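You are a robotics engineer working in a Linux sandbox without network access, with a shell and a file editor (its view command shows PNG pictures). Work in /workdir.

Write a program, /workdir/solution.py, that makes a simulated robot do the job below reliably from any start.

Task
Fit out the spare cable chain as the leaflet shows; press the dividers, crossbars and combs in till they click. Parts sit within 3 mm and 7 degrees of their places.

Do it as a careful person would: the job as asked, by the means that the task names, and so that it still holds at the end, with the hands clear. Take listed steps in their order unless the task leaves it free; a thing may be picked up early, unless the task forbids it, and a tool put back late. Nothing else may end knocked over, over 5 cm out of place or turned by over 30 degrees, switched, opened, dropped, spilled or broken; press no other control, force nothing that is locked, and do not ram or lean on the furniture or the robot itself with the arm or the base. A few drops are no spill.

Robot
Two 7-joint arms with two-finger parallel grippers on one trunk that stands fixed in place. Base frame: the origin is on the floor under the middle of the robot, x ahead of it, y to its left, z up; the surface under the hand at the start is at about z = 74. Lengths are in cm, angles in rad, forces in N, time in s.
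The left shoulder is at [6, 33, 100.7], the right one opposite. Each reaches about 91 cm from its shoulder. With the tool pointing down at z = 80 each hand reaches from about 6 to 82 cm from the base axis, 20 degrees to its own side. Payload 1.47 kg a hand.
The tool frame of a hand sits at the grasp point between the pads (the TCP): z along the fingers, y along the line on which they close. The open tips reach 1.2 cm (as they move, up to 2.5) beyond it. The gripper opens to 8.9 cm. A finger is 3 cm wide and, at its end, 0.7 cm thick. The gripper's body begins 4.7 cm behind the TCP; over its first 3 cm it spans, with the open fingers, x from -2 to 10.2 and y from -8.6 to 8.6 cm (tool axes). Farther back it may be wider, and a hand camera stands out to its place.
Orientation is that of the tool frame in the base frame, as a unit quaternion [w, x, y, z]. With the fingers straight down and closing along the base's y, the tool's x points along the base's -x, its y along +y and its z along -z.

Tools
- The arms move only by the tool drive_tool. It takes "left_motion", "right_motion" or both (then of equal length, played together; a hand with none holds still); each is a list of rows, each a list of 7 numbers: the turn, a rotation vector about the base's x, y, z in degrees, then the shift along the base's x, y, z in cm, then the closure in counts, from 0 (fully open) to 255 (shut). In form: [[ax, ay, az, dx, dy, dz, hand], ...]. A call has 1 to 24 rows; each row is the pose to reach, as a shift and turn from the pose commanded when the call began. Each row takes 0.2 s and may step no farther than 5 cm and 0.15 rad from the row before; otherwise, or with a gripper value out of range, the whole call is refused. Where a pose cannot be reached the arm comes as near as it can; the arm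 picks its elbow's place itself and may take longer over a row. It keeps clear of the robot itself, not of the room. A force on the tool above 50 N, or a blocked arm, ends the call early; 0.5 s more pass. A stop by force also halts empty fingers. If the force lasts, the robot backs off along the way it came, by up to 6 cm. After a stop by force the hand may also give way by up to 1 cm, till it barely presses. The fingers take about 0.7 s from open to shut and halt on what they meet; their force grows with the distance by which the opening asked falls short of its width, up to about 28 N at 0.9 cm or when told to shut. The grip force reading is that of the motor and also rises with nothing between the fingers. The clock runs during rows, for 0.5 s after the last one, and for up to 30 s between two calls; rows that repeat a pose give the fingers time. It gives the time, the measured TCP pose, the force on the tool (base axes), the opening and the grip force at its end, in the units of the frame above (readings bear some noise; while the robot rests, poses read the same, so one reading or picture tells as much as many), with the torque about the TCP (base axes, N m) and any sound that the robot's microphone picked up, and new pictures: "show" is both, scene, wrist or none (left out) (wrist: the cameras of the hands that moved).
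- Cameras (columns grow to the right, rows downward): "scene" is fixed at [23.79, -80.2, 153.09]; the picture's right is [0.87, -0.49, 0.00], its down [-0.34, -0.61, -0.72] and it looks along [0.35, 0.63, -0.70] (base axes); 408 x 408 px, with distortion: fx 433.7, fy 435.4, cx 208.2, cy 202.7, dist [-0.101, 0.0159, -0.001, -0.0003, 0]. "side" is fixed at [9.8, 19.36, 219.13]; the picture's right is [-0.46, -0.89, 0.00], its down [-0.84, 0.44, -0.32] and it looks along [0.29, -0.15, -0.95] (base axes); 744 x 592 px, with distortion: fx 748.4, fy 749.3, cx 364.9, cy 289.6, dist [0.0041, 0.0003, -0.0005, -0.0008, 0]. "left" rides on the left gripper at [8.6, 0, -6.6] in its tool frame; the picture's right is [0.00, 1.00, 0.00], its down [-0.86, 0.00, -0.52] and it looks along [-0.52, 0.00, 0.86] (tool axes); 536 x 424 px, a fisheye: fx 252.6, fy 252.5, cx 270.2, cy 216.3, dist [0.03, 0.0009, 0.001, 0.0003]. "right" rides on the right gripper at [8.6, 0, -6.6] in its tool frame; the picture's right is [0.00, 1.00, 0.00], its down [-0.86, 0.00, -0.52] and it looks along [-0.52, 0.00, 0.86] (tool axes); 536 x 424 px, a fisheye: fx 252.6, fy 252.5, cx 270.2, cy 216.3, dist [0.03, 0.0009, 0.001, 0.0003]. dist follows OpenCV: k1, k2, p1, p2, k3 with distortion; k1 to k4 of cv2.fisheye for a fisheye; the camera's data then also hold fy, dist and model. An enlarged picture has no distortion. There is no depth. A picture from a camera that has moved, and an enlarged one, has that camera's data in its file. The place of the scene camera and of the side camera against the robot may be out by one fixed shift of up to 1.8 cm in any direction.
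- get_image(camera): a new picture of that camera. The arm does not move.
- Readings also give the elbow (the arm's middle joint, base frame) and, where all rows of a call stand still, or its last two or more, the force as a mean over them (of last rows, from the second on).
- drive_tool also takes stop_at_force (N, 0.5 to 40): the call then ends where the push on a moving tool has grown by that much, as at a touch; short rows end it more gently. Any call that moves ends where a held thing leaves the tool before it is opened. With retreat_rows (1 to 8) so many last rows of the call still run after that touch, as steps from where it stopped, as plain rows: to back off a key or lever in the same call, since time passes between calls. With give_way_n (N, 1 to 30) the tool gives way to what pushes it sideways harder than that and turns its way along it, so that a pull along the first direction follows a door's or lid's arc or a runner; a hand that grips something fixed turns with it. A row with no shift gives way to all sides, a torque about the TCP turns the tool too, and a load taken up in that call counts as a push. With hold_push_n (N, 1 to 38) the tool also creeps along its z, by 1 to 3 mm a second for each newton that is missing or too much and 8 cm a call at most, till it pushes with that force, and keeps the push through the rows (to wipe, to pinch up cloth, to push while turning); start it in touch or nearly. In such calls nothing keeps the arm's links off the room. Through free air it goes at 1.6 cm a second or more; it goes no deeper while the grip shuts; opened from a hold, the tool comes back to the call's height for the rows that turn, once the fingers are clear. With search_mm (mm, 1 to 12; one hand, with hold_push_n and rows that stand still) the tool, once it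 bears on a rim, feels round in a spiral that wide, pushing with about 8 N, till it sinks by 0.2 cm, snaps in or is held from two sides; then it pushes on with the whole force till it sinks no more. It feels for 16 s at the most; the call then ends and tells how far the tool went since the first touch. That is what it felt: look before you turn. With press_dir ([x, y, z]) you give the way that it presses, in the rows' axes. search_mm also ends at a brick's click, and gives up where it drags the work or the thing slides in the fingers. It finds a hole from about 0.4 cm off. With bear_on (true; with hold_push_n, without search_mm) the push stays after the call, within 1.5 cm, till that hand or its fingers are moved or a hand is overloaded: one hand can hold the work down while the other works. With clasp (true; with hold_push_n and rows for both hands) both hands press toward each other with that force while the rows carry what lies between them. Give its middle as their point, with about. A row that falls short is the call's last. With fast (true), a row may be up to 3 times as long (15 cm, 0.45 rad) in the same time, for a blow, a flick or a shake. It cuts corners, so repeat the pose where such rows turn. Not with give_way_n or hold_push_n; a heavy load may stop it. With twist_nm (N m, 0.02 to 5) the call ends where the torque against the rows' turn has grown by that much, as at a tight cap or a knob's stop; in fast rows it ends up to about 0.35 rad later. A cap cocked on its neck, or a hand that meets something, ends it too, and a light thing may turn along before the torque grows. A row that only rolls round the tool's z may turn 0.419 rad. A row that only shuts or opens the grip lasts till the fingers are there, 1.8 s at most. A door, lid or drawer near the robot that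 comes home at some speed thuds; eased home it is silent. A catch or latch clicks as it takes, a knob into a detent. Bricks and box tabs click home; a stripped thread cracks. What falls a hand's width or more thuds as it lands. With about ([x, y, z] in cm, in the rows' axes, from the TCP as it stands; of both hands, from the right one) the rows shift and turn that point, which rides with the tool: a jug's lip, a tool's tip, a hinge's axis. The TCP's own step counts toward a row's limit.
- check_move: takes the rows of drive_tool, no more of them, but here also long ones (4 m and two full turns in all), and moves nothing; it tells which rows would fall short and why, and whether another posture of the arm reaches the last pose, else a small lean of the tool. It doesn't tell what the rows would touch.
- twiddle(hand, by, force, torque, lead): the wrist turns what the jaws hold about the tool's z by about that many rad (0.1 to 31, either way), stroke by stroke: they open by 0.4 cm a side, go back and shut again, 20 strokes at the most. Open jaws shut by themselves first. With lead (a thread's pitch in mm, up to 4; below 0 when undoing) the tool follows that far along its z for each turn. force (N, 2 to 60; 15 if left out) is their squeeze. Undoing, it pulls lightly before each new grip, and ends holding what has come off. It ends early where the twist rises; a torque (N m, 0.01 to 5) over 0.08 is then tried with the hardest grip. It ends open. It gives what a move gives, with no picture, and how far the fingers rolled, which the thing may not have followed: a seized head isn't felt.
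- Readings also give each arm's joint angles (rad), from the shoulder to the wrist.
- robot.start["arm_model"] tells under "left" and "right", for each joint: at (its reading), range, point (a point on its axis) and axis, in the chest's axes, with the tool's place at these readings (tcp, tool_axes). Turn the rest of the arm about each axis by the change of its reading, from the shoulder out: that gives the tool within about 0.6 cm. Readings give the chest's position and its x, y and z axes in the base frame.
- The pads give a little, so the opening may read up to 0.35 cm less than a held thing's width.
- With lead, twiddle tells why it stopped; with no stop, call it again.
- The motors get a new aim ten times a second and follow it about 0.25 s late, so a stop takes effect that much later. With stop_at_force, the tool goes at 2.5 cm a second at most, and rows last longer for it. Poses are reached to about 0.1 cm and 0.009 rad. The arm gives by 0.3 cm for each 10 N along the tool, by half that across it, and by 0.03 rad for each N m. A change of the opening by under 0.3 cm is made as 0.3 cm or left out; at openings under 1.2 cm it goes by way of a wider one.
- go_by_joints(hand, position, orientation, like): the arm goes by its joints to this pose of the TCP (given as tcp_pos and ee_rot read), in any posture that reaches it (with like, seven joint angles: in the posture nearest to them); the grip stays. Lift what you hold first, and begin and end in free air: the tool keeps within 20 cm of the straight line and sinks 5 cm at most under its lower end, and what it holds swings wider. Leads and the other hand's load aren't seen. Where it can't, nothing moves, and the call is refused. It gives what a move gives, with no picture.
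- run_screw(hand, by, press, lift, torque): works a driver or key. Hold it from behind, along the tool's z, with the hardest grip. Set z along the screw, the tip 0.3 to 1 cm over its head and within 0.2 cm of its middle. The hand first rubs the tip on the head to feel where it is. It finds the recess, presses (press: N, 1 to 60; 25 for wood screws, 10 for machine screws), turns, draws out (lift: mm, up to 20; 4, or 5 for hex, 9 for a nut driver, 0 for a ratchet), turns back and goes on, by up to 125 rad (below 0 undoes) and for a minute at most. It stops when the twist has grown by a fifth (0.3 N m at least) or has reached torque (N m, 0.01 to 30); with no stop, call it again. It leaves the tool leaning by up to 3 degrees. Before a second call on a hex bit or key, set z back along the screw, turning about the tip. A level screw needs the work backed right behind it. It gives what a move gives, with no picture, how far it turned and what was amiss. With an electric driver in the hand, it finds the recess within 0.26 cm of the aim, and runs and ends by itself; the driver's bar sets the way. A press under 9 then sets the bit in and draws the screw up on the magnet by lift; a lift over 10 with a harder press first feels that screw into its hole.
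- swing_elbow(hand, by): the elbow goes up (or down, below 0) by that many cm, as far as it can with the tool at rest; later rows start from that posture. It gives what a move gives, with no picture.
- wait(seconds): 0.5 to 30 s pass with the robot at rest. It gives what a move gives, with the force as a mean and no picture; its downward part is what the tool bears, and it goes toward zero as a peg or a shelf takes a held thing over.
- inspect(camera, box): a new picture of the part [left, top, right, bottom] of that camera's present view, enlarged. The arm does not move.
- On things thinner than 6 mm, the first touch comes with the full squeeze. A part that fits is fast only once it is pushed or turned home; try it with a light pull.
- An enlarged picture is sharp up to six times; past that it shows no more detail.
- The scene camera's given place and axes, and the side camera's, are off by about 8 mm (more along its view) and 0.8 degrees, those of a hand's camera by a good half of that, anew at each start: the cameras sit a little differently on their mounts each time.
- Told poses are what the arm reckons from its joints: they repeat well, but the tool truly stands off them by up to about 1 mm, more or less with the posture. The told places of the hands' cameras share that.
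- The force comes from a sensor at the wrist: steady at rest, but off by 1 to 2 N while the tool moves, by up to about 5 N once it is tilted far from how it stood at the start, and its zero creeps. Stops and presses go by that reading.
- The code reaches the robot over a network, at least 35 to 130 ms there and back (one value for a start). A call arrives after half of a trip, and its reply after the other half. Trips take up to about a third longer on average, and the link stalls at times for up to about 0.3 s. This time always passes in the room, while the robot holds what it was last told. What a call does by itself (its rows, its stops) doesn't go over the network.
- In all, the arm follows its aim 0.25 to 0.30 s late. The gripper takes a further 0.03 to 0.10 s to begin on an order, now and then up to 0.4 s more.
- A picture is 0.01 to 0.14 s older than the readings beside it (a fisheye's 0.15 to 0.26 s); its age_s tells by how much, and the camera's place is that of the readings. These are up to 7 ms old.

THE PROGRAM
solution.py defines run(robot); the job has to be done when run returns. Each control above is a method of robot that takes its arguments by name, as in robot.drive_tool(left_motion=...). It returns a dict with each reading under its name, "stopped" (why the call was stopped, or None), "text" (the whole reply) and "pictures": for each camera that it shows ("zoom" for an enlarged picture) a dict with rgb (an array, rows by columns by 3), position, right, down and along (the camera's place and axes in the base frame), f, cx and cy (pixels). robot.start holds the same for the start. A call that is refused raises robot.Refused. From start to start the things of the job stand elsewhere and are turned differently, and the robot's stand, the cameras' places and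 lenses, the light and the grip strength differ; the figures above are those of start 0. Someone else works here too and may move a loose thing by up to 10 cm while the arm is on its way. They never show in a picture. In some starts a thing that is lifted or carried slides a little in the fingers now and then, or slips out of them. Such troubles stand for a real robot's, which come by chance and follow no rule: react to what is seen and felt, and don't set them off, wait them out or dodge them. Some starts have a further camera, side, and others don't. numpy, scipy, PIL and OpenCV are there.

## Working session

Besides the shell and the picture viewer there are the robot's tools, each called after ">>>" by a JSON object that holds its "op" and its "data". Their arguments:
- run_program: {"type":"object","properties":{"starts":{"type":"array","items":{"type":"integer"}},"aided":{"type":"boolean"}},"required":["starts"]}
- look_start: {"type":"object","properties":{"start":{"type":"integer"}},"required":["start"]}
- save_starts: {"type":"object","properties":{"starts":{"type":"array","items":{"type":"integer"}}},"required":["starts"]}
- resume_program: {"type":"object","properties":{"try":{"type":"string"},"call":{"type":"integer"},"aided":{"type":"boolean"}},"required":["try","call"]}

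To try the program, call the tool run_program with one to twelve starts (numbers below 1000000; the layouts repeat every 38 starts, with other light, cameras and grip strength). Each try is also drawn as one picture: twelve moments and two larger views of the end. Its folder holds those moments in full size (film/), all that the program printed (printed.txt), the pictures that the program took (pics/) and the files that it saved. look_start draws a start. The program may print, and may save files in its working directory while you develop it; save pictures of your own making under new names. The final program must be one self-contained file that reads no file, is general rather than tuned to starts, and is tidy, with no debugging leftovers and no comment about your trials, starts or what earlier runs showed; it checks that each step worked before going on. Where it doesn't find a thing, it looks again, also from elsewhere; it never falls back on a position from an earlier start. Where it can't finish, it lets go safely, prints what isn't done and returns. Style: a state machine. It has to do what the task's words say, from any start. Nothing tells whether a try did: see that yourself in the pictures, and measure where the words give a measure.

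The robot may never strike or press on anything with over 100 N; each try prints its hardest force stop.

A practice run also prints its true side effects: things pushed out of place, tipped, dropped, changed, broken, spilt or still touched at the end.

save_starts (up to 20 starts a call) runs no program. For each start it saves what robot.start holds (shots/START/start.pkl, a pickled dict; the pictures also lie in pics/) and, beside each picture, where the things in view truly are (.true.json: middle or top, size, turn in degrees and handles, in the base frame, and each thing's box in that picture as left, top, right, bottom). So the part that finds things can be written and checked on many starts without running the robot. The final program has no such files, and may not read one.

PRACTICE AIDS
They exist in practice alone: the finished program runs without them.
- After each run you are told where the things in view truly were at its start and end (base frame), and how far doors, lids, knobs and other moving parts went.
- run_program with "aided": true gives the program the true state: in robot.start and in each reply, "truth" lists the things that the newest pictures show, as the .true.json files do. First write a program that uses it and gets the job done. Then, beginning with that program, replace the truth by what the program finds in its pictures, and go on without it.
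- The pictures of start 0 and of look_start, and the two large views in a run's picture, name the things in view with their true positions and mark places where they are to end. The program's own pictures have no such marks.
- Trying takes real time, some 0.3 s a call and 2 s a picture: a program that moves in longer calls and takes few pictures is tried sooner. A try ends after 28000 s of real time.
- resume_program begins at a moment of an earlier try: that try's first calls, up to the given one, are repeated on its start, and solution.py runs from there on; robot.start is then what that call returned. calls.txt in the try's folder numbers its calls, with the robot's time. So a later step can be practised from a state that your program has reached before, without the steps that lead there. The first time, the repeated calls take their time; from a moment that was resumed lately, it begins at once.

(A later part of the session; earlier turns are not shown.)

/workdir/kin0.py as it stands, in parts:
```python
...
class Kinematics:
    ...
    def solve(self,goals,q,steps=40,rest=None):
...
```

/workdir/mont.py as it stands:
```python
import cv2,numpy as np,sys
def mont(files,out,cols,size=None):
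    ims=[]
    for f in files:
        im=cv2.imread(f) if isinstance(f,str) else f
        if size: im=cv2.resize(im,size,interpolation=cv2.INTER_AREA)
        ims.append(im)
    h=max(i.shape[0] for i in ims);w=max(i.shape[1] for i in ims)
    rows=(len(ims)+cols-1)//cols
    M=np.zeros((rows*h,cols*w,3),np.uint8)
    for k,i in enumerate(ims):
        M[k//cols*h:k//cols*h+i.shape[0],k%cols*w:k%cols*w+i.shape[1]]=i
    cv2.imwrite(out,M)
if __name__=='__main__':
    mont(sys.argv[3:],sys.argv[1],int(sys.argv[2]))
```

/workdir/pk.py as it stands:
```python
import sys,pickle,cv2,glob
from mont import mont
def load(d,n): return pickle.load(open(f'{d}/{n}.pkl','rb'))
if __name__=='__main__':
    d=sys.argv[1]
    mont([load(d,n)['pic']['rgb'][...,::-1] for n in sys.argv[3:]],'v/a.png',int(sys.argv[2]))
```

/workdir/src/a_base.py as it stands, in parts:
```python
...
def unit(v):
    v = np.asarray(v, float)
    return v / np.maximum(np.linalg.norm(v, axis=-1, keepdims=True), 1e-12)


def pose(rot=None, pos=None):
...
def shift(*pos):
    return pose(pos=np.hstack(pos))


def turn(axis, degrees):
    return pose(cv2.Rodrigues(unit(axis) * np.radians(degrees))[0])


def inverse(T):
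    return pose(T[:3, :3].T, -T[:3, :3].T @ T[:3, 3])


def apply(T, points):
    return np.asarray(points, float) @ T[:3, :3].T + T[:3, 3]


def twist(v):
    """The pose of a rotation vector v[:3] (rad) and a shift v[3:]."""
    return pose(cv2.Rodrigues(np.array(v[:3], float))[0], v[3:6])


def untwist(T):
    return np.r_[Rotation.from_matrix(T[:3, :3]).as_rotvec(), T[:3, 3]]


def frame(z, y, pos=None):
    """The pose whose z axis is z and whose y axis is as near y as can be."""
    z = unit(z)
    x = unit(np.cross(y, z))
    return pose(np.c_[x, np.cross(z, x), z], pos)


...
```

```bash
cd /workdir; cut -c1-190 runs/005_start13/printed.txt | grep -v '^mv' | head -80; grep '^mv' runs/005_start13/printed.txt | cut -c1-150| sed -n '1,3p;35,41p'; python3 pk.py runs/005_start13 4 ch0 ch3 ch4 ch6 ch7 ch9 ch11 ch12 fright0 fright100 fright180 fright255
```

```text
go left [ 35.  45. 100.] err [0.03 0.11] q [-0.5  -0.56  0.09  2.46  0.05  1.25  2.7 ] dq [-0.04 -0.    0.03 -0.    0.02 -0.   -0.02] None 1.7 6.8
go right [53.06  0.   97.91] err [0.06 0.16] q [ 0.59  0.09  0.11  2.05 -0.6   0.65  1.11] dq [ 0.02  0.   -0.03  0.    0.01 -0.   -0.  ] None 1.5 4.8
go right [58.62 -0.93 98.18] err [0.05 0.36] q [ 0.63  0.4   0.01  1.52 -0.29  1.13  1.27] dq [-0.04  0.    0.05 -0.   -0.02  0.    0.01] None 0.4 1.5
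go right [58.62  0.93 98.18] err [0.03 0.1 ] q [ 0.49  0.32  0.1   1.68 -0.06  0.86  0.09] dq [-0.04  0.    0.04 -0.   -0.02  0.    0.01] None 0.5 2.2
go right [47.66  0.   96.2 ] err [0.04 0.2 ] q [ 0.5   0.17  0.2   1.86 -0.09  1.06 -2.4 ] dq [-0.02  0.    0.02  0.   -0.   -0.    0.  ] None 0.9 3.7
go right [57.   -7.54 96.94] err [0.02 0.32] q [ 0.46  0.34  0.01  1.59 -0.02  1.22  2.05] dq [ 0.02  0.   -0.03 -0.    0.01  0.   -0.01] None 1.3 5.9
go right [57.    3.79 97.93] err [0.05 0.08] q [ 0.43  0.46  0.18  1.43  0.09  1.15 -1.01] dq [-0.02  0.    0.03 -0.   -0.01  0.    0.01] None 1.0 4.3
go right [ 53.06 -13.    86.91] err [0.03 0.16] q [ 0.37  0.09  0.01  2.4  -0.95  0.24  1.26] dq [ 0.08  0.   -0.08  0.    0.01 -0.   -0.01] None 0.8 3.4
go right [ 60.03 -13.    87.2 ] err [0.03 0.26] q [0.31 0.49 0.05 1.64 0.   1.07 0.35] dq [-0.    0.    0.01 -0.   -0.01  0.    0.  ] None 0.5 2.0
go right [ 52.08 -13.    86.5 ] err [0.06 0.19] q [ 0.29  0.12  0.14  2.28 -0.24  0.53 -2.52] dq [-0.07  0.    0.07  0.   -0.02  0.    0.01] None 0.9 4.1
go right [ 57.   -16.99  86.89] err [0.05 0.29] q [0.24 0.3  0.02 1.97 0.2  0.84 1.7 ] dq [ 0.04 -0.   -0.05  0.    0.02  0.   -0.01] None 1.2 5.6
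go right [ 57.   -10.96  87.42] err [0.02 0.14] q [ 0.28  0.38  0.13  1.83 -0.04  0.93 -1.14] dq [-0.01 -0.    0.01  0.   -0.01 -0.    0.01] None 0.9 4.1
go right [53.06 -6.   85.91] err [0.05 0.22] q [ 0.56  0.2  -0.03  2.27 -0.94  0.32  1.39] dq [ 0.05 -0.   -0.05  0.    0.01 -0.01 -0.  ] None 0.8 3.7
go right [57.   -5.39 86.65] err [0.04 0.29] q [ 0.32  0.44  0.17  1.78  0.03  0.88 -1.12] dq [-0.02  0.    0.02 -0.   -0.01  0.    0.01] None 0.8 3.7
go right [ 42. -35.  90.] err [0.03 0.46] q [-0.04 -0.28 -0.01  2.53 -0.    0.89 -0.05] dq [-0.01  0.    0.01 -0.    0.    0.    0.  ] None 0.5 2.1
jaws right 0 w 8.89 gf 0.0 F [0.1, -0.2, 0.4] None
jaws right 100 w 5.39 gf 0.1 F [0.0, -0.2, 0.3] None
jaws right 180 w 2.59 gf 0.1 F [0.2, 0.0, 0.2] None
jaws right 255 w 0.0 gf 22.5 F [-0.1, 0.0, 0.4] None
jaws right 0 w 8.89 gf 0.1 F [0.2, -0.1, 0.3] None
go right [ 35. -45. 100.] err [0.06 0.32] q [-0.27 -0.56 -0.1   2.46 -0.06  1.25 -0.34] dq [-0. -0.  0. -0.  0. -0.  0.] None 0.3 1.2
go left [53.06  0.   97.91] err [0.09 0.39] q [ 0.59  0.09  0.11  2.05 -0.6   0.65  1.11] dq [-0.15  0.01  0.16 -0.01 -0.02  0.01  0.02] None 0.8 2.7
go left [58.62 -0.93 98.18] err [0.04 0.1 ] q [ 0.49  0.32  0.1   1.68 -0.06  0.86  0.09] dq [-0.01  0.    0.01 -0.   -0.01 -0.    0.  ] None 0.4 2.0
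go left [58.62  0.93 98.18] err [0.08 0.38] q [ 0.63  0.4   0.01  1.52 -0.29  1.13  1.27] dq [ 0.02  0.   -0.02 -0.01  0.01  0.   -0.  ] None 0.5 2.2
go left [47.66  0.   96.2 ] err [0.07 0.11] q [ 0.5   0.17  0.2   1.86 -0.09  1.06 -2.4 ] dq [-0.03  0.    0.03 -0.   -0.01  0.    0.  ] None 1.1 5.0
go left [57.    7.54 96.94] err [0.06 0.26] q [ 0.46  0.34  0.01  1.59 -0.02  1.22  2.05] dq [-0.    0.   -0.   -0.01  0.    0.01 -0.  ] None 1.3 5.9
go left [57.   -3.79 97.93] err [0.05 0.08] q [ 0.43  0.46  0.18  1.43  0.09  1.15 -1.01] dq [ 0.    0.   -0.01 -0.01  0.    0.   -0.  ] None 0.9 4.3
go left [53.06 13.   86.91] err [0.05 0.3 ] q [ 0.37  0.09  0.01  2.4  -0.95  0.24  1.26] dq [ 0.03 -0.   -0.03  0.    0.02  0.   -0.02] None 0.7 3.4
go left [60.03 13.   87.2 ] err [0.03 0.16] q [0.31 0.49 0.05 1.64 0.   1.07 0.35] dq [-0.  0.  0. -0. -0.  0.  0.] None 0.4 2.0
go left [52.08 13.   86.5 ] err [0.04 0.28] q [ 0.29  0.12  0.14  2.28 -0.24  0.53 -2.52] dq [-0.07  0.    0.07  0.   -0.01 -0.    0.  ] None 0.9 4.1
go left [57.   16.99 86.89] err [0.08 0.21] q [0.24 0.3  0.02 1.97 0.2  0.84 1.7 ] dq [ 0.03  0.   -0.03 -0.    0.01  0.   -0.  ] None 1.1 5.6
go left [57.   10.96 87.42] err [0.07 0.26] q [ 0.28  0.38  0.13  1.83 -0.04  0.93 -1.14] dq [-0.01  0.    0.01 -0.01 -0.01  0.    0.  ] None 0.8 4.1
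go left [53.06  6.   85.91] err [0.05 0.16] q [ 0.56  0.2  -0.03  2.27 -0.94  0.32  1.39] dq [ 0.  0. -0. -0. -0. -0.  0.] None 0.8 3.7
go left [57.    5.39 86.65] err [0.05 0.08] q [ 0.32  0.44  0.17  1.78  0.03  0.88 -1.12] dq [-0.02  0.    0.03 -0.   -0.02 -0.    0.01] None 0.8 3.7
go left [42. 35. 90.] err [0.05 0.16] q [-0.04 -0.28 -0.01  2.53 -0.    0.89 -0.05] dq [-0.01 -0.    0.01 -0.    0.    0.   -0.01] None 0.5 2.3
jaws left 0 w 8.89 gf 0.1 F [0.0, -0.1, 0.5] None
jaws left 100 w 5.39 gf 0.0 F [0.1, -0.1, 0.4] None
jaws left 180 w 2.59 gf 0.1 F [0.2, -0.1, 0.4] None
jaws left 255 w 0.0 gf 22.9 F [0.0, -0.1, 0.4] None
jaws left 0 w 8.89 gf 0.0 F [0.1, -0.2, 0.5] None
go left [ 35.  45. 100.] err [0.06 0.28] q [-0.27 -0.57 -0.1   2.46 -0.06  1.25 -0.34] dq [ 0.  0. -0.  0.  0. -0. -0.] None 0.3 1.4
go right [ 42. -35.  82.] err [0.04 0.54] q [-0.04 -0.09 -0.01  2.63 -0.    0.61 -0.05] dq [-0.02  0.    0.03 -0.   -0.    0.01  0.  ] None 0.3 1.5
jaws right 0 w 8.89 gf 0.1 F [-0.2, 0.0, 0.1] None
time_s: 167.3
left_tcp_pos: [35.02, 45.03, 100.01]
left_ee_rot: [0.001, 1.0, 0.0, 0.001]
left_force: [-0.3, -0.1, 0.1]
left_moment: [0.01, -0.03, 0.02]
left_width: 8.89
left_grip_force: 0.1
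left_joint angles: [-0.265, -0.564, -0.106, 2.457, -0.058, 1.246, -0.337]
left_elbow: [-5.0, 30.61, 128.29]
right_tcp_pos: [42.03, -35.03, 75.27]
right_ee_rot: [-0.001, 1.0, 0.003, 0.0]
right_force: [-0.1, 0.1, 0.7]
right_moment: [0.0, -0.02, 0.01]
right_width: 8.89
right_grip_force: 0.0
right_joint angles: [-0.066, 0.127, 0.009, 2.646, 0.002, 0.368, -0.065]
right_elbow: [14.9, -33.49, 129.1]
right joints allow a turn about the tool's z of: [3.84, -3.142]
chest position: [0.01, -0.0, 100.71]
chest axes: [[1.0, 0.0, 0.0], [0.0, 1.0, 0.0], [0.0, 0.0, 1.0]]
stopped in row 17 (right hand): the force on the tool changed by as much as was asked; the commanded pose now lies on the row's line, as far along as the tool got
jaws right 60 w 6.79 gf 0.1 F [0.1, 0.0, -0.2] None
jaws right 120 w 4.69 gf 0.1 F [0.0, -0.1, -0.1] None
jaws right 180 w 2.59 gf 0.2 F [0.0, 0.0, 0.4] None
jaws right 220 w 1.19 gf 0.0 F [0.2, 0.0, 0.1] None
jaws right 255 w 0.0 gf 22.8 F [0.0, -0.1, -0.2] None
mv right [53.1  -0.04 97.93] at [53.07 -0.02 97.9 ] ang 0.11 q [ 0.61  0.09  0.09  2.05 -0.59  0.65  1.11] F [-0.1, -0.2, 0.2] w 8.89 gf 0.2 None 0.2 
mv right [58.66 -0.94 98.17] at [58.62 -0.91 98.16] ang 0.16 q [ 0.59  0.4   0.06  1.51 -0.31  1.13  1.28] F [-0.1, 0.0, -0.3] w 8.89 gf 0.0 None 0.2 
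mv right [58.63  0.91 98.18] at [58.63  0.92 98.18] ang 0.11 q [ 0.45  0.32  0.15  1.68 -0.08  0.87  0.1 ] F [0.2, -0.3, 0.0] w 8.89 gf 0.1 None 0.3 1
mv right [ 42.  -35.   77.5] at [ 41.99 -35.04  77.53] ang 0.38 q [-0.07  0.05  0.01  2.64  0.01  0.45 -0.07] F [-0.1, 0.2, 0.4] w 8.89 gf 0.1 None 0.
mv right [ 42.  -35.   74.5] at [ 42.03 -35.03  75.27] ang 0.36 q [-0.07  0.13  0.01  2.65  0.    0.37 -0.07] F [-0.1, 0.1, 0.7] w 8.89 gf 0.0 stopped
mv right [ 42. -35.  79.] at [ 41.95 -34.96  79.02] ang 0.62 q [-0.06 -0.01  0.01  2.65 -0.01  0.5  -0.04] F [0.3, -0.1, -0.1] w 8.89 gf 0.0 None 0.3 
mv right [ 42.  -35.   77.5] at [ 41.98 -35.03  77.43] ang 0.36 q [-0.06  0.05  0.    2.64 -0.    0.45 -0.05] F [-0.1, -0.1, 0.5] w 6.79 gf 0.1 None 0
mv right [ 42.  -35.   74.5] at [ 42.05 -35.    75.97] ang 0.23 q [-0.06  0.1   0.    2.64 -0.    0.4  -0.05] F [-0.3, -0.1, 0.5] w 6.79 gf 0.1 stoppe
mv right [ 42. -35.  79.] at [ 41.82 -34.98  78.92] ang 0.51 q [-0.06 -0.01  0.    2.65  0.01  0.48 -0.06] F [-0.8, 0.0, -0.5] w 6.79 gf 0.0 None 0.2 
mv right [ 42.  -35.   77.5] at [ 41.97 -34.99  77.5 ] ang 0.23 q [-0.06  0.05  0.01  2.64 -0.    0.45 -0.05] F [0.1, 0.1, 0.0] w 4.69 gf 0.0 None 0.2
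```

View /workdir/v/a.png

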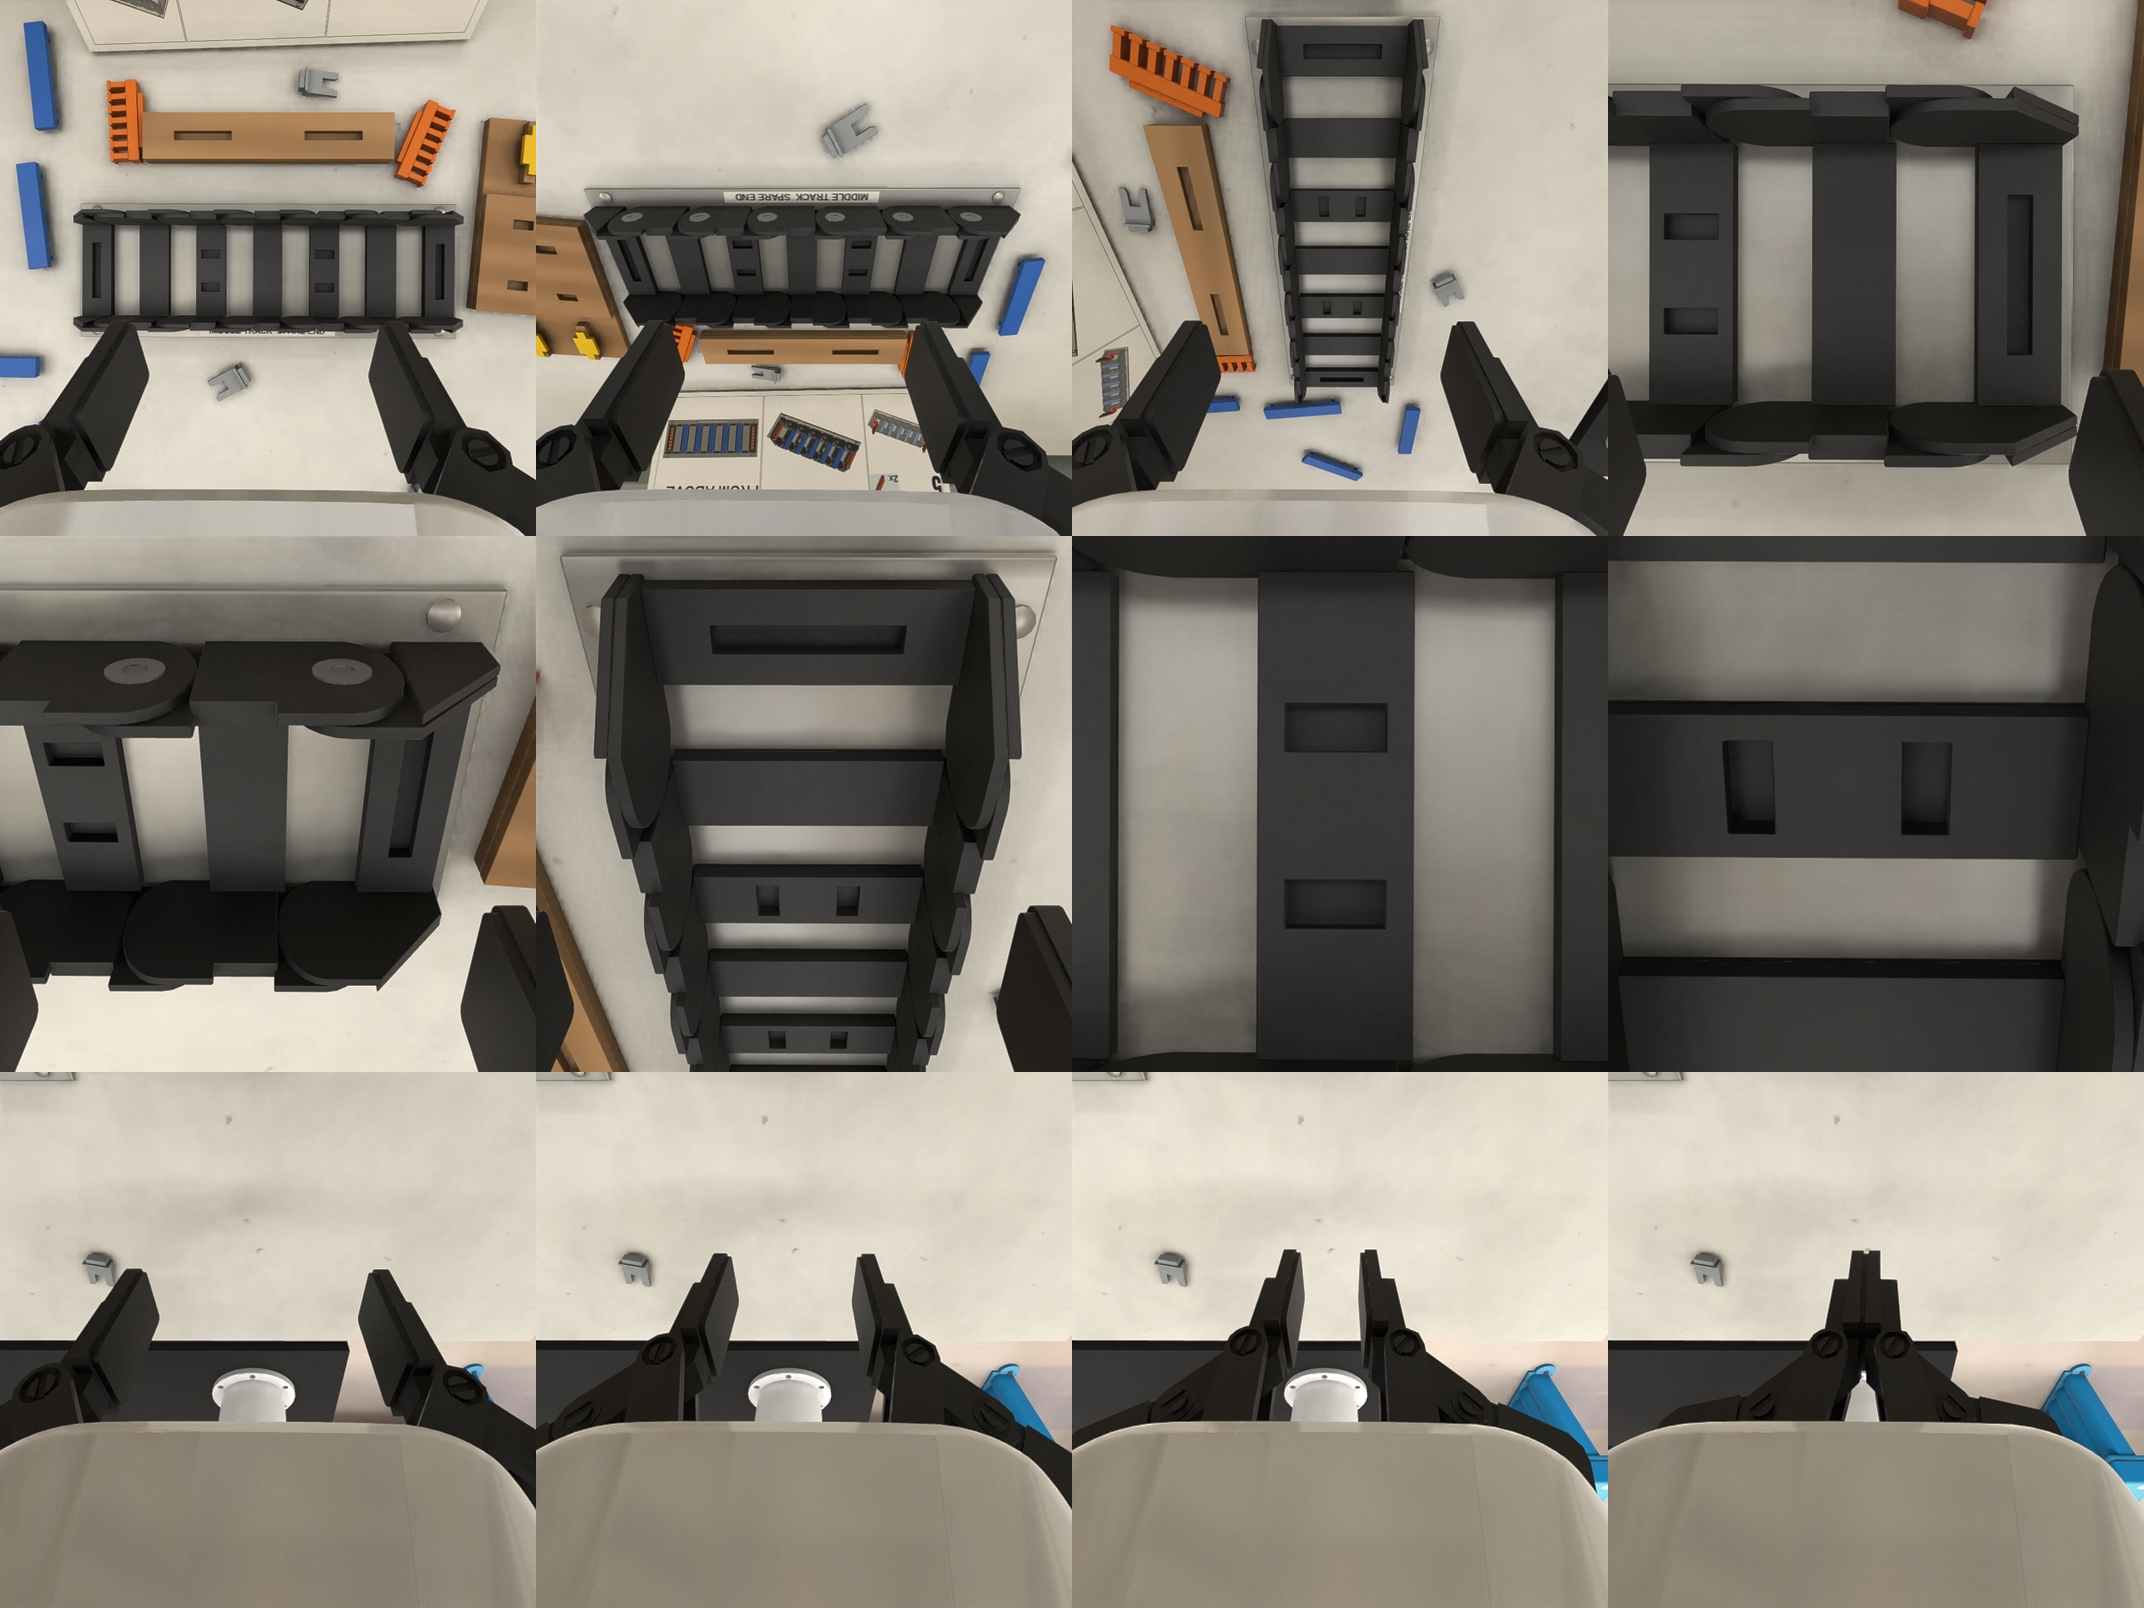

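```bash
cd /workdir; cat > src/b_shape.py <<'E'


# ---------------------------------------------------------------------------
# Shapes: unions of convex solids
# ---------------------------------------------------------------------------
def box(xs, ys, zs):
    """Corners of a box; a single number stands for a width about zero."""
    spans = [s if np.ndim(s) else (-s / 2, s / 2) for s in (xs, ys, zs)]
    return np.array(list(itertools.product(*spans)), float)


def prism(outline, axis, span):
    return np.array([np.insert(p, axis, s) for p in np.array(outline, float) for s in span])


def faces_of(corners):
    planes = []
    for plane in ConvexHull(corners).equations:
        if not any(np.abs(plane - other).max() < 1e-6 for other in planes):
            planes.append(plane)
    return np.array(planes)


class Shape:
    """A body with its planes, points on its outer edges and points on its skin."""

    def __init__(self, solids, spacing=0.15, rounding=0.0, skin=0.4):
        self.solids = solids
        self.rounding = rounding
        faces = [faces_of(s) for s in solids]
        self.planes = np.vstack(faces)
        self.first = np.cumsum([0] + [len(f) for f in faces[:-1]])
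        self.corners = np.vstack(solids)
        self.centres = np.array([(s.min(0) + s.max(0)) / 2 for s in solids])
        self.radii = np.array([np.linalg.norm(s - c, axis=1).max() for s, c in zip(solids, self.centres)])
        self.faces = faces
        self.radius = np.linalg.norm(self.corners, axis=1).max()
        edges = np.vstack([self._edges(s, f, spacing) for s, f in zip(solids, faces)])
        p, t, a, b = edges.transpose(1, 0, 2)
        outer = np.ones(len(p), bool)
        for u, v in ((1, 1), (1, -0.5), (-0.5, 1)):
            outer &= self.distance(p + 0.004 * (u * a + v * b)) > -1e-4
        self.edge, self.tangent, self.side_a, self.side_b = p[outer], t[outer], a[outer], b[outer]
        points = np.vstack([self._skin(s, f, skin) for s, f in zip(solids, faces)])
        self.skin = points[self.distance(points) > -1e-3]

    @staticmethod
    def _edges(corners, faces, spacing):
        on = np.abs(corners @ faces[:, :3].T + faces[:, 3]) < 1e-6
        rows = []
        for i, j in itertools.combinations(range(len(faces)), 2):
            ends = corners[on[:, i] & on[:, j]]
            if len(ends) < 2 or faces[i, :3] @ faces[j, :3] > 0.85:
                continue
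            line = ends[-1] - ends[0]
            count = max(1, round(np.linalg.norm(line) / spacing))
            rows += [(ends[0] + line * (k + 0.5) / count, unit(line), faces[i, :3], faces[j, :3])
                     for k in range(count)]
        return np.array(rows)

    @staticmethod
    def _skin(corners, faces, spacing):
        low, high = corners.min(0), corners.max(0)
        axes = [np.linspace(a, b, max(2, int(np.ceil((b - a) / spacing)) + 1)) for a, b in zip(low, high)]
        grid = np.stack(np.meshgrid(*axes), -1).reshape(-1, 3)
        depth = grid @ faces[:, :3].T + faces[:, 3]
        near = np.abs(depth.max(1)) < spacing / 2
        points = grid[near] - depth.max(1)[near, None] * faces[depth.argmax(1)[near], :3]
        inside = (points @ faces[:, :3].T + faces[:, 3]).max(1) < 1e-6
        return np.unique(np.round(np.vstack([points[inside], corners]), 4), axis=0)

    def distance(self, points):
        """A lower bound of the signed distance to the body."""
        d = self.planes[:, :3] @ np.asarray(points).T + self.planes[:, 3:]
        return np.maximum.reduceat(d, self.first).min(0)

    def hides(self, eye, points, slack=0.03):
        """Which points the body hides from the eye (all in the body's frame)."""
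        line = points - eye
        length = np.linalg.norm(line, axis=1)
        start = (self.planes[:, :3] @ eye + self.planes[:, 3] + 0.005)[:, None]
        rate = self.planes[:, :3] @ (line / length[:, None]).T
        rate[np.abs(rate) < 1e-9] = 1e-9
        cross = -start / rate
        enter = np.maximum.reduceat(np.where(rate < 0, cross, 0), self.first)
        leave = np.minimum.reduceat(np.where(rate > 0, cross, np.inf), self.first)
        return ((enter < leave) & (enter < length - slack)).any(0)

    def seen_edges(self, eye):
        """Points and tangents of the edges that the eye sees, and which are outlines."""
        sight = unit(eye - self.edge)
        a, b = (sight * self.side_a).sum(1), (sight * self.side_b).sum(1)
        seen = np.flatnonzero((a > 0) | (b > 0))
        seen = seen[~self.hides(eye, self.edge[seen])]
        outline = ((a > 0) != (b > 0))[seen]
        middle = unit(self.side_a[seen] + self.side_b[seen])
        across = unit(np.cross(self.tangent[seen], sight[seen]))
        across *= np.sign((across * middle).sum(1, keepdims=True) + 1e-9)
        out = np.where(outline[:, None], across, middle)
        points = self.edge[seen] + self.rounding * (out - np.sqrt(2) * middle)
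        return points, self.tangent[seen], across, outline
E
cat > src/d_view.py <<'E'


# ---------------------------------------------------------------------------
# Pictures, and fitting a shape's edges to them
# ---------------------------------------------------------------------------
class View:
    """An enlarged (hence undistorted) picture with the pose of its camera."""

    def __init__(self, picture, correction=np.eye(4)):
        self.rgb = picture["rgb"].astype(np.float32)
        self.f = picture["f"]
        self.centre = np.array([picture["cx"], picture["cy"]]) + PIXEL_ORIGIN
        self.size = np.array(self.rgb.shape[1::-1])
        self.told = frame(picture["along"], picture["down"], picture["position"])
        self.T = self.told @ correction
        self.tone = np.sqrt(self.rgb + 4)
        self.blockers = []

    @property
    def eye(self):
        return self.T[:3, 3]

    def project(self, points):
        p = (points - self.eye) @ self.T[:3, :3]
        return self.f * p[..., :2] / np.maximum(p[..., 2:], 1e-3) + self.centre

    def rays(self, pixels):
        xy = (np.asarray(pixels, float) - self.centre) / self.f
        return unit(np.concatenate([xy, np.ones_like(xy[..., :1])], -1)) @ self.T[:3, :3].T

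    def on_plane(self, pixels, height):
        rays = self.rays(pixels)
        return self.eye + rays * (height - self.eye[2]) / np.minimum(rays[..., 2:], -1e-3)

    def holds(self, pixels, border=3):
        return ((pixels > border) & (pixels < self.size - 1 - border)).all(-1)

    def hidden(self, points, others=()):
        out = np.zeros(len(points), bool)
        for shape, T in [*self.blockers, *others]:
            back = inverse(T)
            out |= shape.hides(apply(back, self.eye), apply(back, points))
        return out


def sample(image, pixels):
    pixels = pixels.astype(np.float32)
    return cv2.remap(image, pixels[..., 0], pixels[..., 1], cv2.INTER_LINEAR, borderMode=cv2.BORDER_REPLICATE)


def find_edges(view, pixels, normals, reach):
    """For each pixel the offset, along its normal, of the likeliest edge, and its strength."""
    step = max(0.5, reach / 12)
    along = np.arange(-np.ceil((reach + 3) / step), np.ceil((reach + 3) / step) + 1) * step
    tangents = normals[:, ::-1] * [1, -1]
    line = pixels[:, None] + normals[:, None] * along[:, None]
    profile = sum(sample(view.tone, line + tangents[:, None] * s) for s in (-2.5, -1.25, 0, 1.25, 2.5)) / 5
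    sigma = max(0.9, 0.8 * step)
    slope = np.linalg.norm(ndimage.gaussian_filter1d(profile, sigma / step, axis=1, order=1), axis=2)
    slope *= sigma / step
    left, mid, right = slope[:, :-2], slope[:, 1:-1], slope[:, 2:]
    near = np.exp(-0.5 * (along[1:-1] / (0.6 * reach)) ** 2) * (np.abs(along[1:-1]) <= reach)
    merit = (mid > left) * (mid >= right) * near * mid / (mid + 0.4)
    k, rows = merit.argmax(1), np.arange(len(pixels))
    left, mid, right = left[rows, k], mid[rows, k], right[rows, k]
    offset = along[k + 1] + step * 0.5 * (left - right) / np.minimum(left - 2 * mid + right, -1e-6)
    found = merit[rows, k] > 0
    return np.where(found, offset, 0), np.where(found, mid, 0)
E
cat > dev.py <<'E'
import glob,pickle,json,time,os
PIXEL_ORIGIN=0.0
for _f in ['a_base','b_shape','d_view']: exec(open(f'/workdir/src/{_f}.py').read())
np.set_printoptions(precision=3,suppress=True,linewidth=200)
from mont import mont
def load(d,n): return pickle.load(open(f'{d}/{n}.pkl','rb'))
def tcp(l,h):
    q=l[h+'_ee_rot']; return pose(Rotation.from_quat([*q[1:],q[0]]).as_matrix(),l[h+'_tcp_pos'])
def ortho(v,T,xr,yr,res=40,gamma=.6,grid=1):
    xs=np.arange(xr[0],xr[1],1/res); ys=np.arange(yr[1],yr[0],-1/res)
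    P=np.stack([*np.meshgrid(xs,ys),np.zeros((len(ys),len(xs)))],-1)
    im=sample(v.rgb,v.project(apply(T,P)))
    im=np.ascontiguousarray((255*(im/255)**gamma).astype(np.uint8)[...,::-1])
    for a in np.arange(np.ceil(xr[0]),xr[1],grid):
        u=int(round((a-xr[0])*res)); im[::4,min(u,im.shape[1]-1)]=(0,255,255); cv2.putText(im,'%g'%a,(u+2,10),0,.4,(0,0,255))
    for a in np.arange(np.ceil(yr[0]),yr[1],grid):
        u=int(round((yr[1]-a)*res)); im[min(u,im.shape[0]-1),::4]=(0,255,255); cv2.putText(im,'%g'%a,(2,u-2),0,.4,(0,0,255))
    return im
def overlay(v,items,gamma=.7,scale=1):
    im=np.ascontiguousarray((255*(v.rgb/255)**gamma).astype(np.uint8)[...,::-1])
    if scale!=1: im=cv2.resize(im,None,fx=scale,fy=scale,interpolation=cv2.INTER_CUBIC)
    for sh,T in items:
        p,t,_,o=sh.seen_edges(apply(inverse(T),v.eye)); P=apply(T,p)
        k=~v.hidden(P,[i for i in items if i[1] is not T])
        for u,oo in zip(v.project(P[k]),o[k]):
            if v.holds(u,0): 
                u=(u+.5)*scale-.5; im[int(round(u[1])),int(round(u[0]))]=(0,255,0) if oo else (0,0,255)
    return im
E
python3 - <<'E'
exec(open('/workdir/dev.py').read())
d='runs/005_start13'
for n in ['ch0','ch3','ch4','ch7','ch13','ch20']:
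    r=load(d,n); v=View(r['pic']); print(r['box'],v.f,v.centre,untwist(inverse(tcp(r['last'],r['cam']))@v.told))
r=load('runs/004_start0','d0'); v=View(r['pic']);print(untwist(inverse(tcp(r['last'],'right'))@v.told))
a=ortho(View(load(d,'ch6')['pic']),shift(57,0,75.2)@turn(Z,-90),(3,22),(-8,8),50)
b=ortho(View(load(d,'ch7')['pic']),shift(62.8,0,74)@turn(Z,90)@turn(X,90),(-22,-3),(-2,7),50)
mont([a,b],'v/a.png',2)
E
```

```text
[np.float64(107.83772058409235), np.float64(53.83772058409235), np.float64(432.1622794159076), np.float64(378.1622794159076)] 307.8 [269.4 269.7] [-0.426 -0.425  1.528  8.72   0.053 -6.535]
[np.float64(107.83772058409235), np.float64(53.83772058409235), np.float64(432.1622794159076), np.float64(378.1622794159076)] 307.8 [269.4 269.7] [-0.426 -0.428  1.527  8.55  -0.062 -6.607]
[np.float64(107.83772058409235), np.float64(53.83772058409235), np.float64(432.1622794159076), np.float64(378.1622794159076)] 307.8 [269.4 269.7] [-0.423 -0.425  1.527  8.695 -0.121 -6.656]
[np.float64(167.967269856159), np.float64(113.96726985615899), np.float64(372.03273014384104), np.float64(318.03273014384104)] 592.9 [269.9 270. ] [-0.426 -0.424  1.528  8.779  0.061 -6.642]
[np.float64(107.83772058409235), np.float64(53.83772058409235), np.float64(432.1622794159076), np.float64(378.1622794159076)] 307.8 [269.4 269.7] [-0.424 -0.425  1.529  8.731  0.047 -6.563]
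[np.float64(167.967269856159), np.float64(113.96726985615899), np.float64(372.03273014384104), np.float64(318.03273014384104)] 592.9 [269.9 270. ] [-0.426 -0.425  1.529  8.758  0.046 -6.651]
[-0.424 -0.426  1.527  8.74   0.052 -6.57 ]
```

View /workdir/v/a.png

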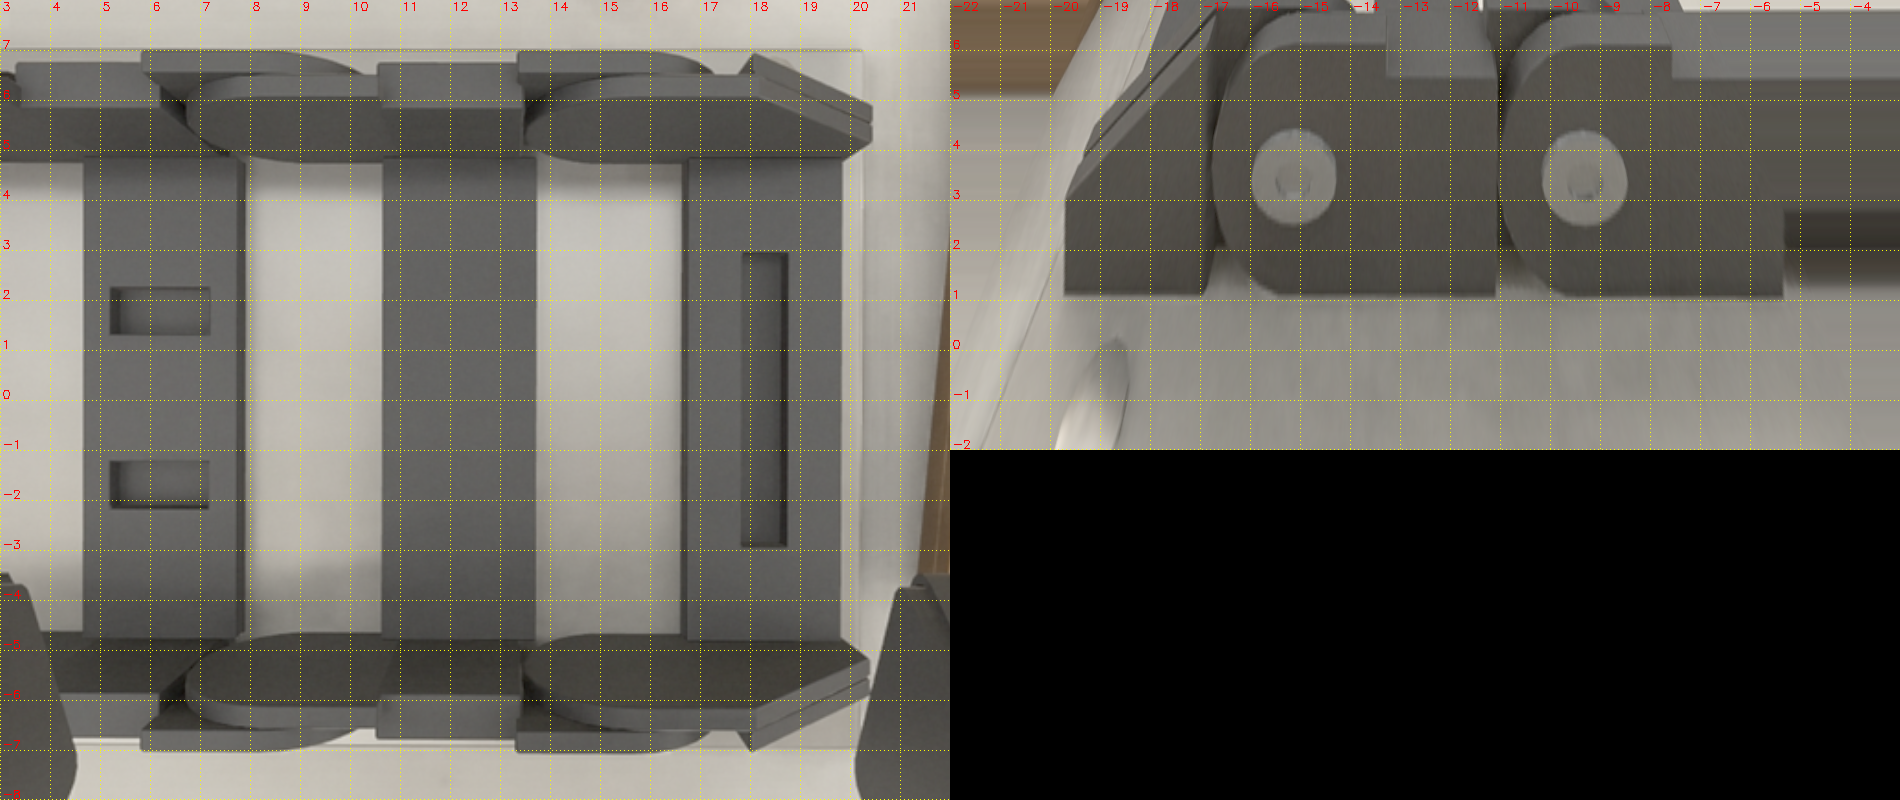

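```bash
cd /workdir; cat >> src/d_view.py <<'E'


def edge_samples(shape, T, view, others=(), limit=400):
    """Edge points (body frame) that the view should show, with their image normals."""
    points, tangents, across, outline = shape.seen_edges(apply(inverse(T), view.eye))
    world = apply(T, points)
    pixels = view.project(world)
    line = view.project(apply(T, points + 0.01 * tangents)) - pixels
    length = np.linalg.norm(line, axis=1)
    keep = np.flatnonzero(view.holds(pixels) & (length > 0.25 * np.median(length)))
    if len(keep) > limit:
        keep = keep[np.linspace(0, len(keep) - 1, limit).astype(int)]
    keep = keep[~view.hidden(world[keep], others)]
    normals = unit(line[keep])[:, ::-1] * [1, -1]
    return points[keep], normals, outline[keep]


def edge_jacobian(view, T, points, normals):
    """How the edge points move along their normals as the body twists in its own frame."""
    R = view.T[:3, :3].T @ T[:3, :3]
    p = (apply(T, points) - view.eye) @ view.T[:3, :3]
    g = np.c_[normals, -(normals * p[:, :2]).sum(1) / p[:, 2]] * (view.f / p[:, 2:]) @ R
    return np.c_[np.cross(points, g), g]


class Fit:
    """A body's pose, what the pictures tell of it, and the share of its outline that they confirm."""

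    def __init__(self, T, information, score, count):
        self.T, self.information, self.score, self.count = T, information, score, count


def fit_edges(shape, T, views, reaches, prior=None, others=(), play=0.0):
    """Refine a pose on the views. reaches: search widths (cm) of the rounds; prior: a pose with
    its six deviations; play: how far (cm) each view may sit off its told place."""
    centre, spread = prior or (T, [0.5] * 3 + [2.0] * 3)
    n = 6 + 2 * len(views)
    slide = np.zeros((len(views), 2))
    for reach in reaches:
        seen = []
        for view, moved in zip(views, slide):
            points, normals, outline = edge_samples(shape, T, view, others)
            if len(points) < 8:
                seen.append(None)
                continue
            scale = view.f / np.median(np.linalg.norm(apply(T, points) - view.eye, axis=1))
            pixels = view.project(apply(T, points)) + moved
            width = max(2.0, reach * scale)
            offset, strength = find_edges(view, pixels, normals, width)
            weight = (strength / (strength + 0.25)) ** 2 * np.where(outline, 1, 0.5)
            seen.append((points, normals, pixels + normals * offset[:, None], weight, strength,
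                         outline, scale, width))
        for _ in range(3):
            H, g = np.zeros((n, n)), np.zeros(n)
            good = total = 0
            for k, (view, data) in enumerate(zip(views, seen)):
                own = slice(6 + 2 * k, 8 + 2 * k)
                stiffness = 1 / (play * data[6] + 1e-3) ** 2 if data else 1.0
                H[own, own] += stiffness * np.eye(2)
                g[own] -= stiffness * slide[k]
                if not data:
                    continue
                points, normals, target, weight, strength, outline, scale, width = data
                miss = ((target - view.project(apply(T, points)) - slide[k]) * normals).sum(1)
                J = np.zeros((len(miss), n))
                J[:, :6], J[:, own] = edge_jacobian(view, T, points, normals), normals
                sigma = 0.3 * width
                w = weight / (1 + (miss / sigma) ** 2) ** 2 / (4 * sigma ** 2)
                H += J.T @ (J * w[:, None])
                g += J.T @ (w * miss)
                hit = np.exp(-0.5 * (miss / max(1.0, 0.03 * scale)) ** 2) * np.minimum(strength / 0.15, 1)
                good, total = good + hit[outline].sum(), total + outline.sum()
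            information = H[:6, :6] - H[:6, 6:] @ np.linalg.solve(H[6:, 6:], H[6:, :6])
            H[:6, :6] += np.diag(1 / np.square(spread))
            g[:6] -= untwist(inverse(centre) @ T) / np.square(spread)
            step = np.linalg.solve(H, g)
            T = T @ twist(step)
            slide += step[6:].reshape(-1, 2)
    return Fit(T, information, good / max(total, 20), total)
E
cat > chainfit.py <<'E'
exec(open('/workdir/dev.py').read())
def chain_solids(P):
    p=P; S=[]
    w=p['inner']; z0,z1=p['plate'],p['floor']
    S.append(box(p['pw'],p['pl'],(0,z0)))
    for k in range(-3,4):
        y=k*p['pitch'] if abs(k)<3 else np.sign(k)*p['endy']; b=(p['bar'] if abs(k)<3 else p['endbar'])/2
        if abs(k) in(1,3):
            sy=(p['sl'] if abs(k)==1 else p['cw'])/2
            c=y if abs(k)==1 else np.sign(k)*p['cy']
            xs=[-w,-p['sx']-p['sw']/2,-p['sx']+p['sw']/2,p['sx']-p['sw']/2,p['sx']+p['sw']/2,w] if abs(k)==1 else [-w,-p['cl']/2,p['cl']/2,w]
            S+=[box(2*w,(y-b,c-sy),(z0,z1)),box(2*w,(c+sy,y+b),(z0,z1))]
            S+=[box(xs[i:i+2],(c-sy,c+sy),(z0,z1)) for i in range(0,len(xs),2)]
        else: S.append(box(2*w,(y-b,y+b),(z0,z1)))
    return S
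P0=dict(inner=4.8,plate=.4,floor=1.2,pw=14.8,pl=42,pitch=6,endy=18,bar=3,endbar=3,sl=2,sw=.9,sx=1.7,cw=.9,cl=5.8,cy=18)
d='runs/005_start13'
R=[load(d,f'ch{k}') for k in range(26)]
V=[View(r['pic']) for r in R]
E
python3 - <<'E'
exec(open('/workdir/chainfit.py').read())
sh=Shape(chain_solids(P0),.3)
walls=Shape([box((s*4.8,s*5.8),39,(.4,5.6)) for s in(-1,1)]+[box((s*4.81,s*5.8),39,(.4,1.3)) for s in(-1,1)])
ims=[]
for k in (0,3,4,7,9,12):
    T=shift(57,0,74)
    f=fit_edges(sh,T,[V[k]],[.8,.6,.4,.3,.2,.1,.1],others=[(walls,T)])
    print(k,untwist(f.T),f.score)
    ims.append(overlay(V[k],[(sh,f.T),(walls,f.T.copy())]))
mont(ims,'v/a.png',3)
E
```

```text
0 [-0.01   0.017 -0.005 57.043  0.191 74.437] 0.7452526030258763
3 [ 0.028 -0.001  0.01  56.918 -0.375 73.716] 0.6556902974901319
4 [ 0.023  0.006  0.005 57.161 -0.135 73.29 ] 0.6925544362640679
7 [-0.014 -0.009  0.003 56.858 -0.262 73.858] 0.6875397368122177
9 [ 0.028 -0.003 -0.006 57.114  0.119 74.156] 0.5525867867840761
12 [ 0.069 -0.007 -0.    57.291  0.079 74.678] 0.6981427905218786
```

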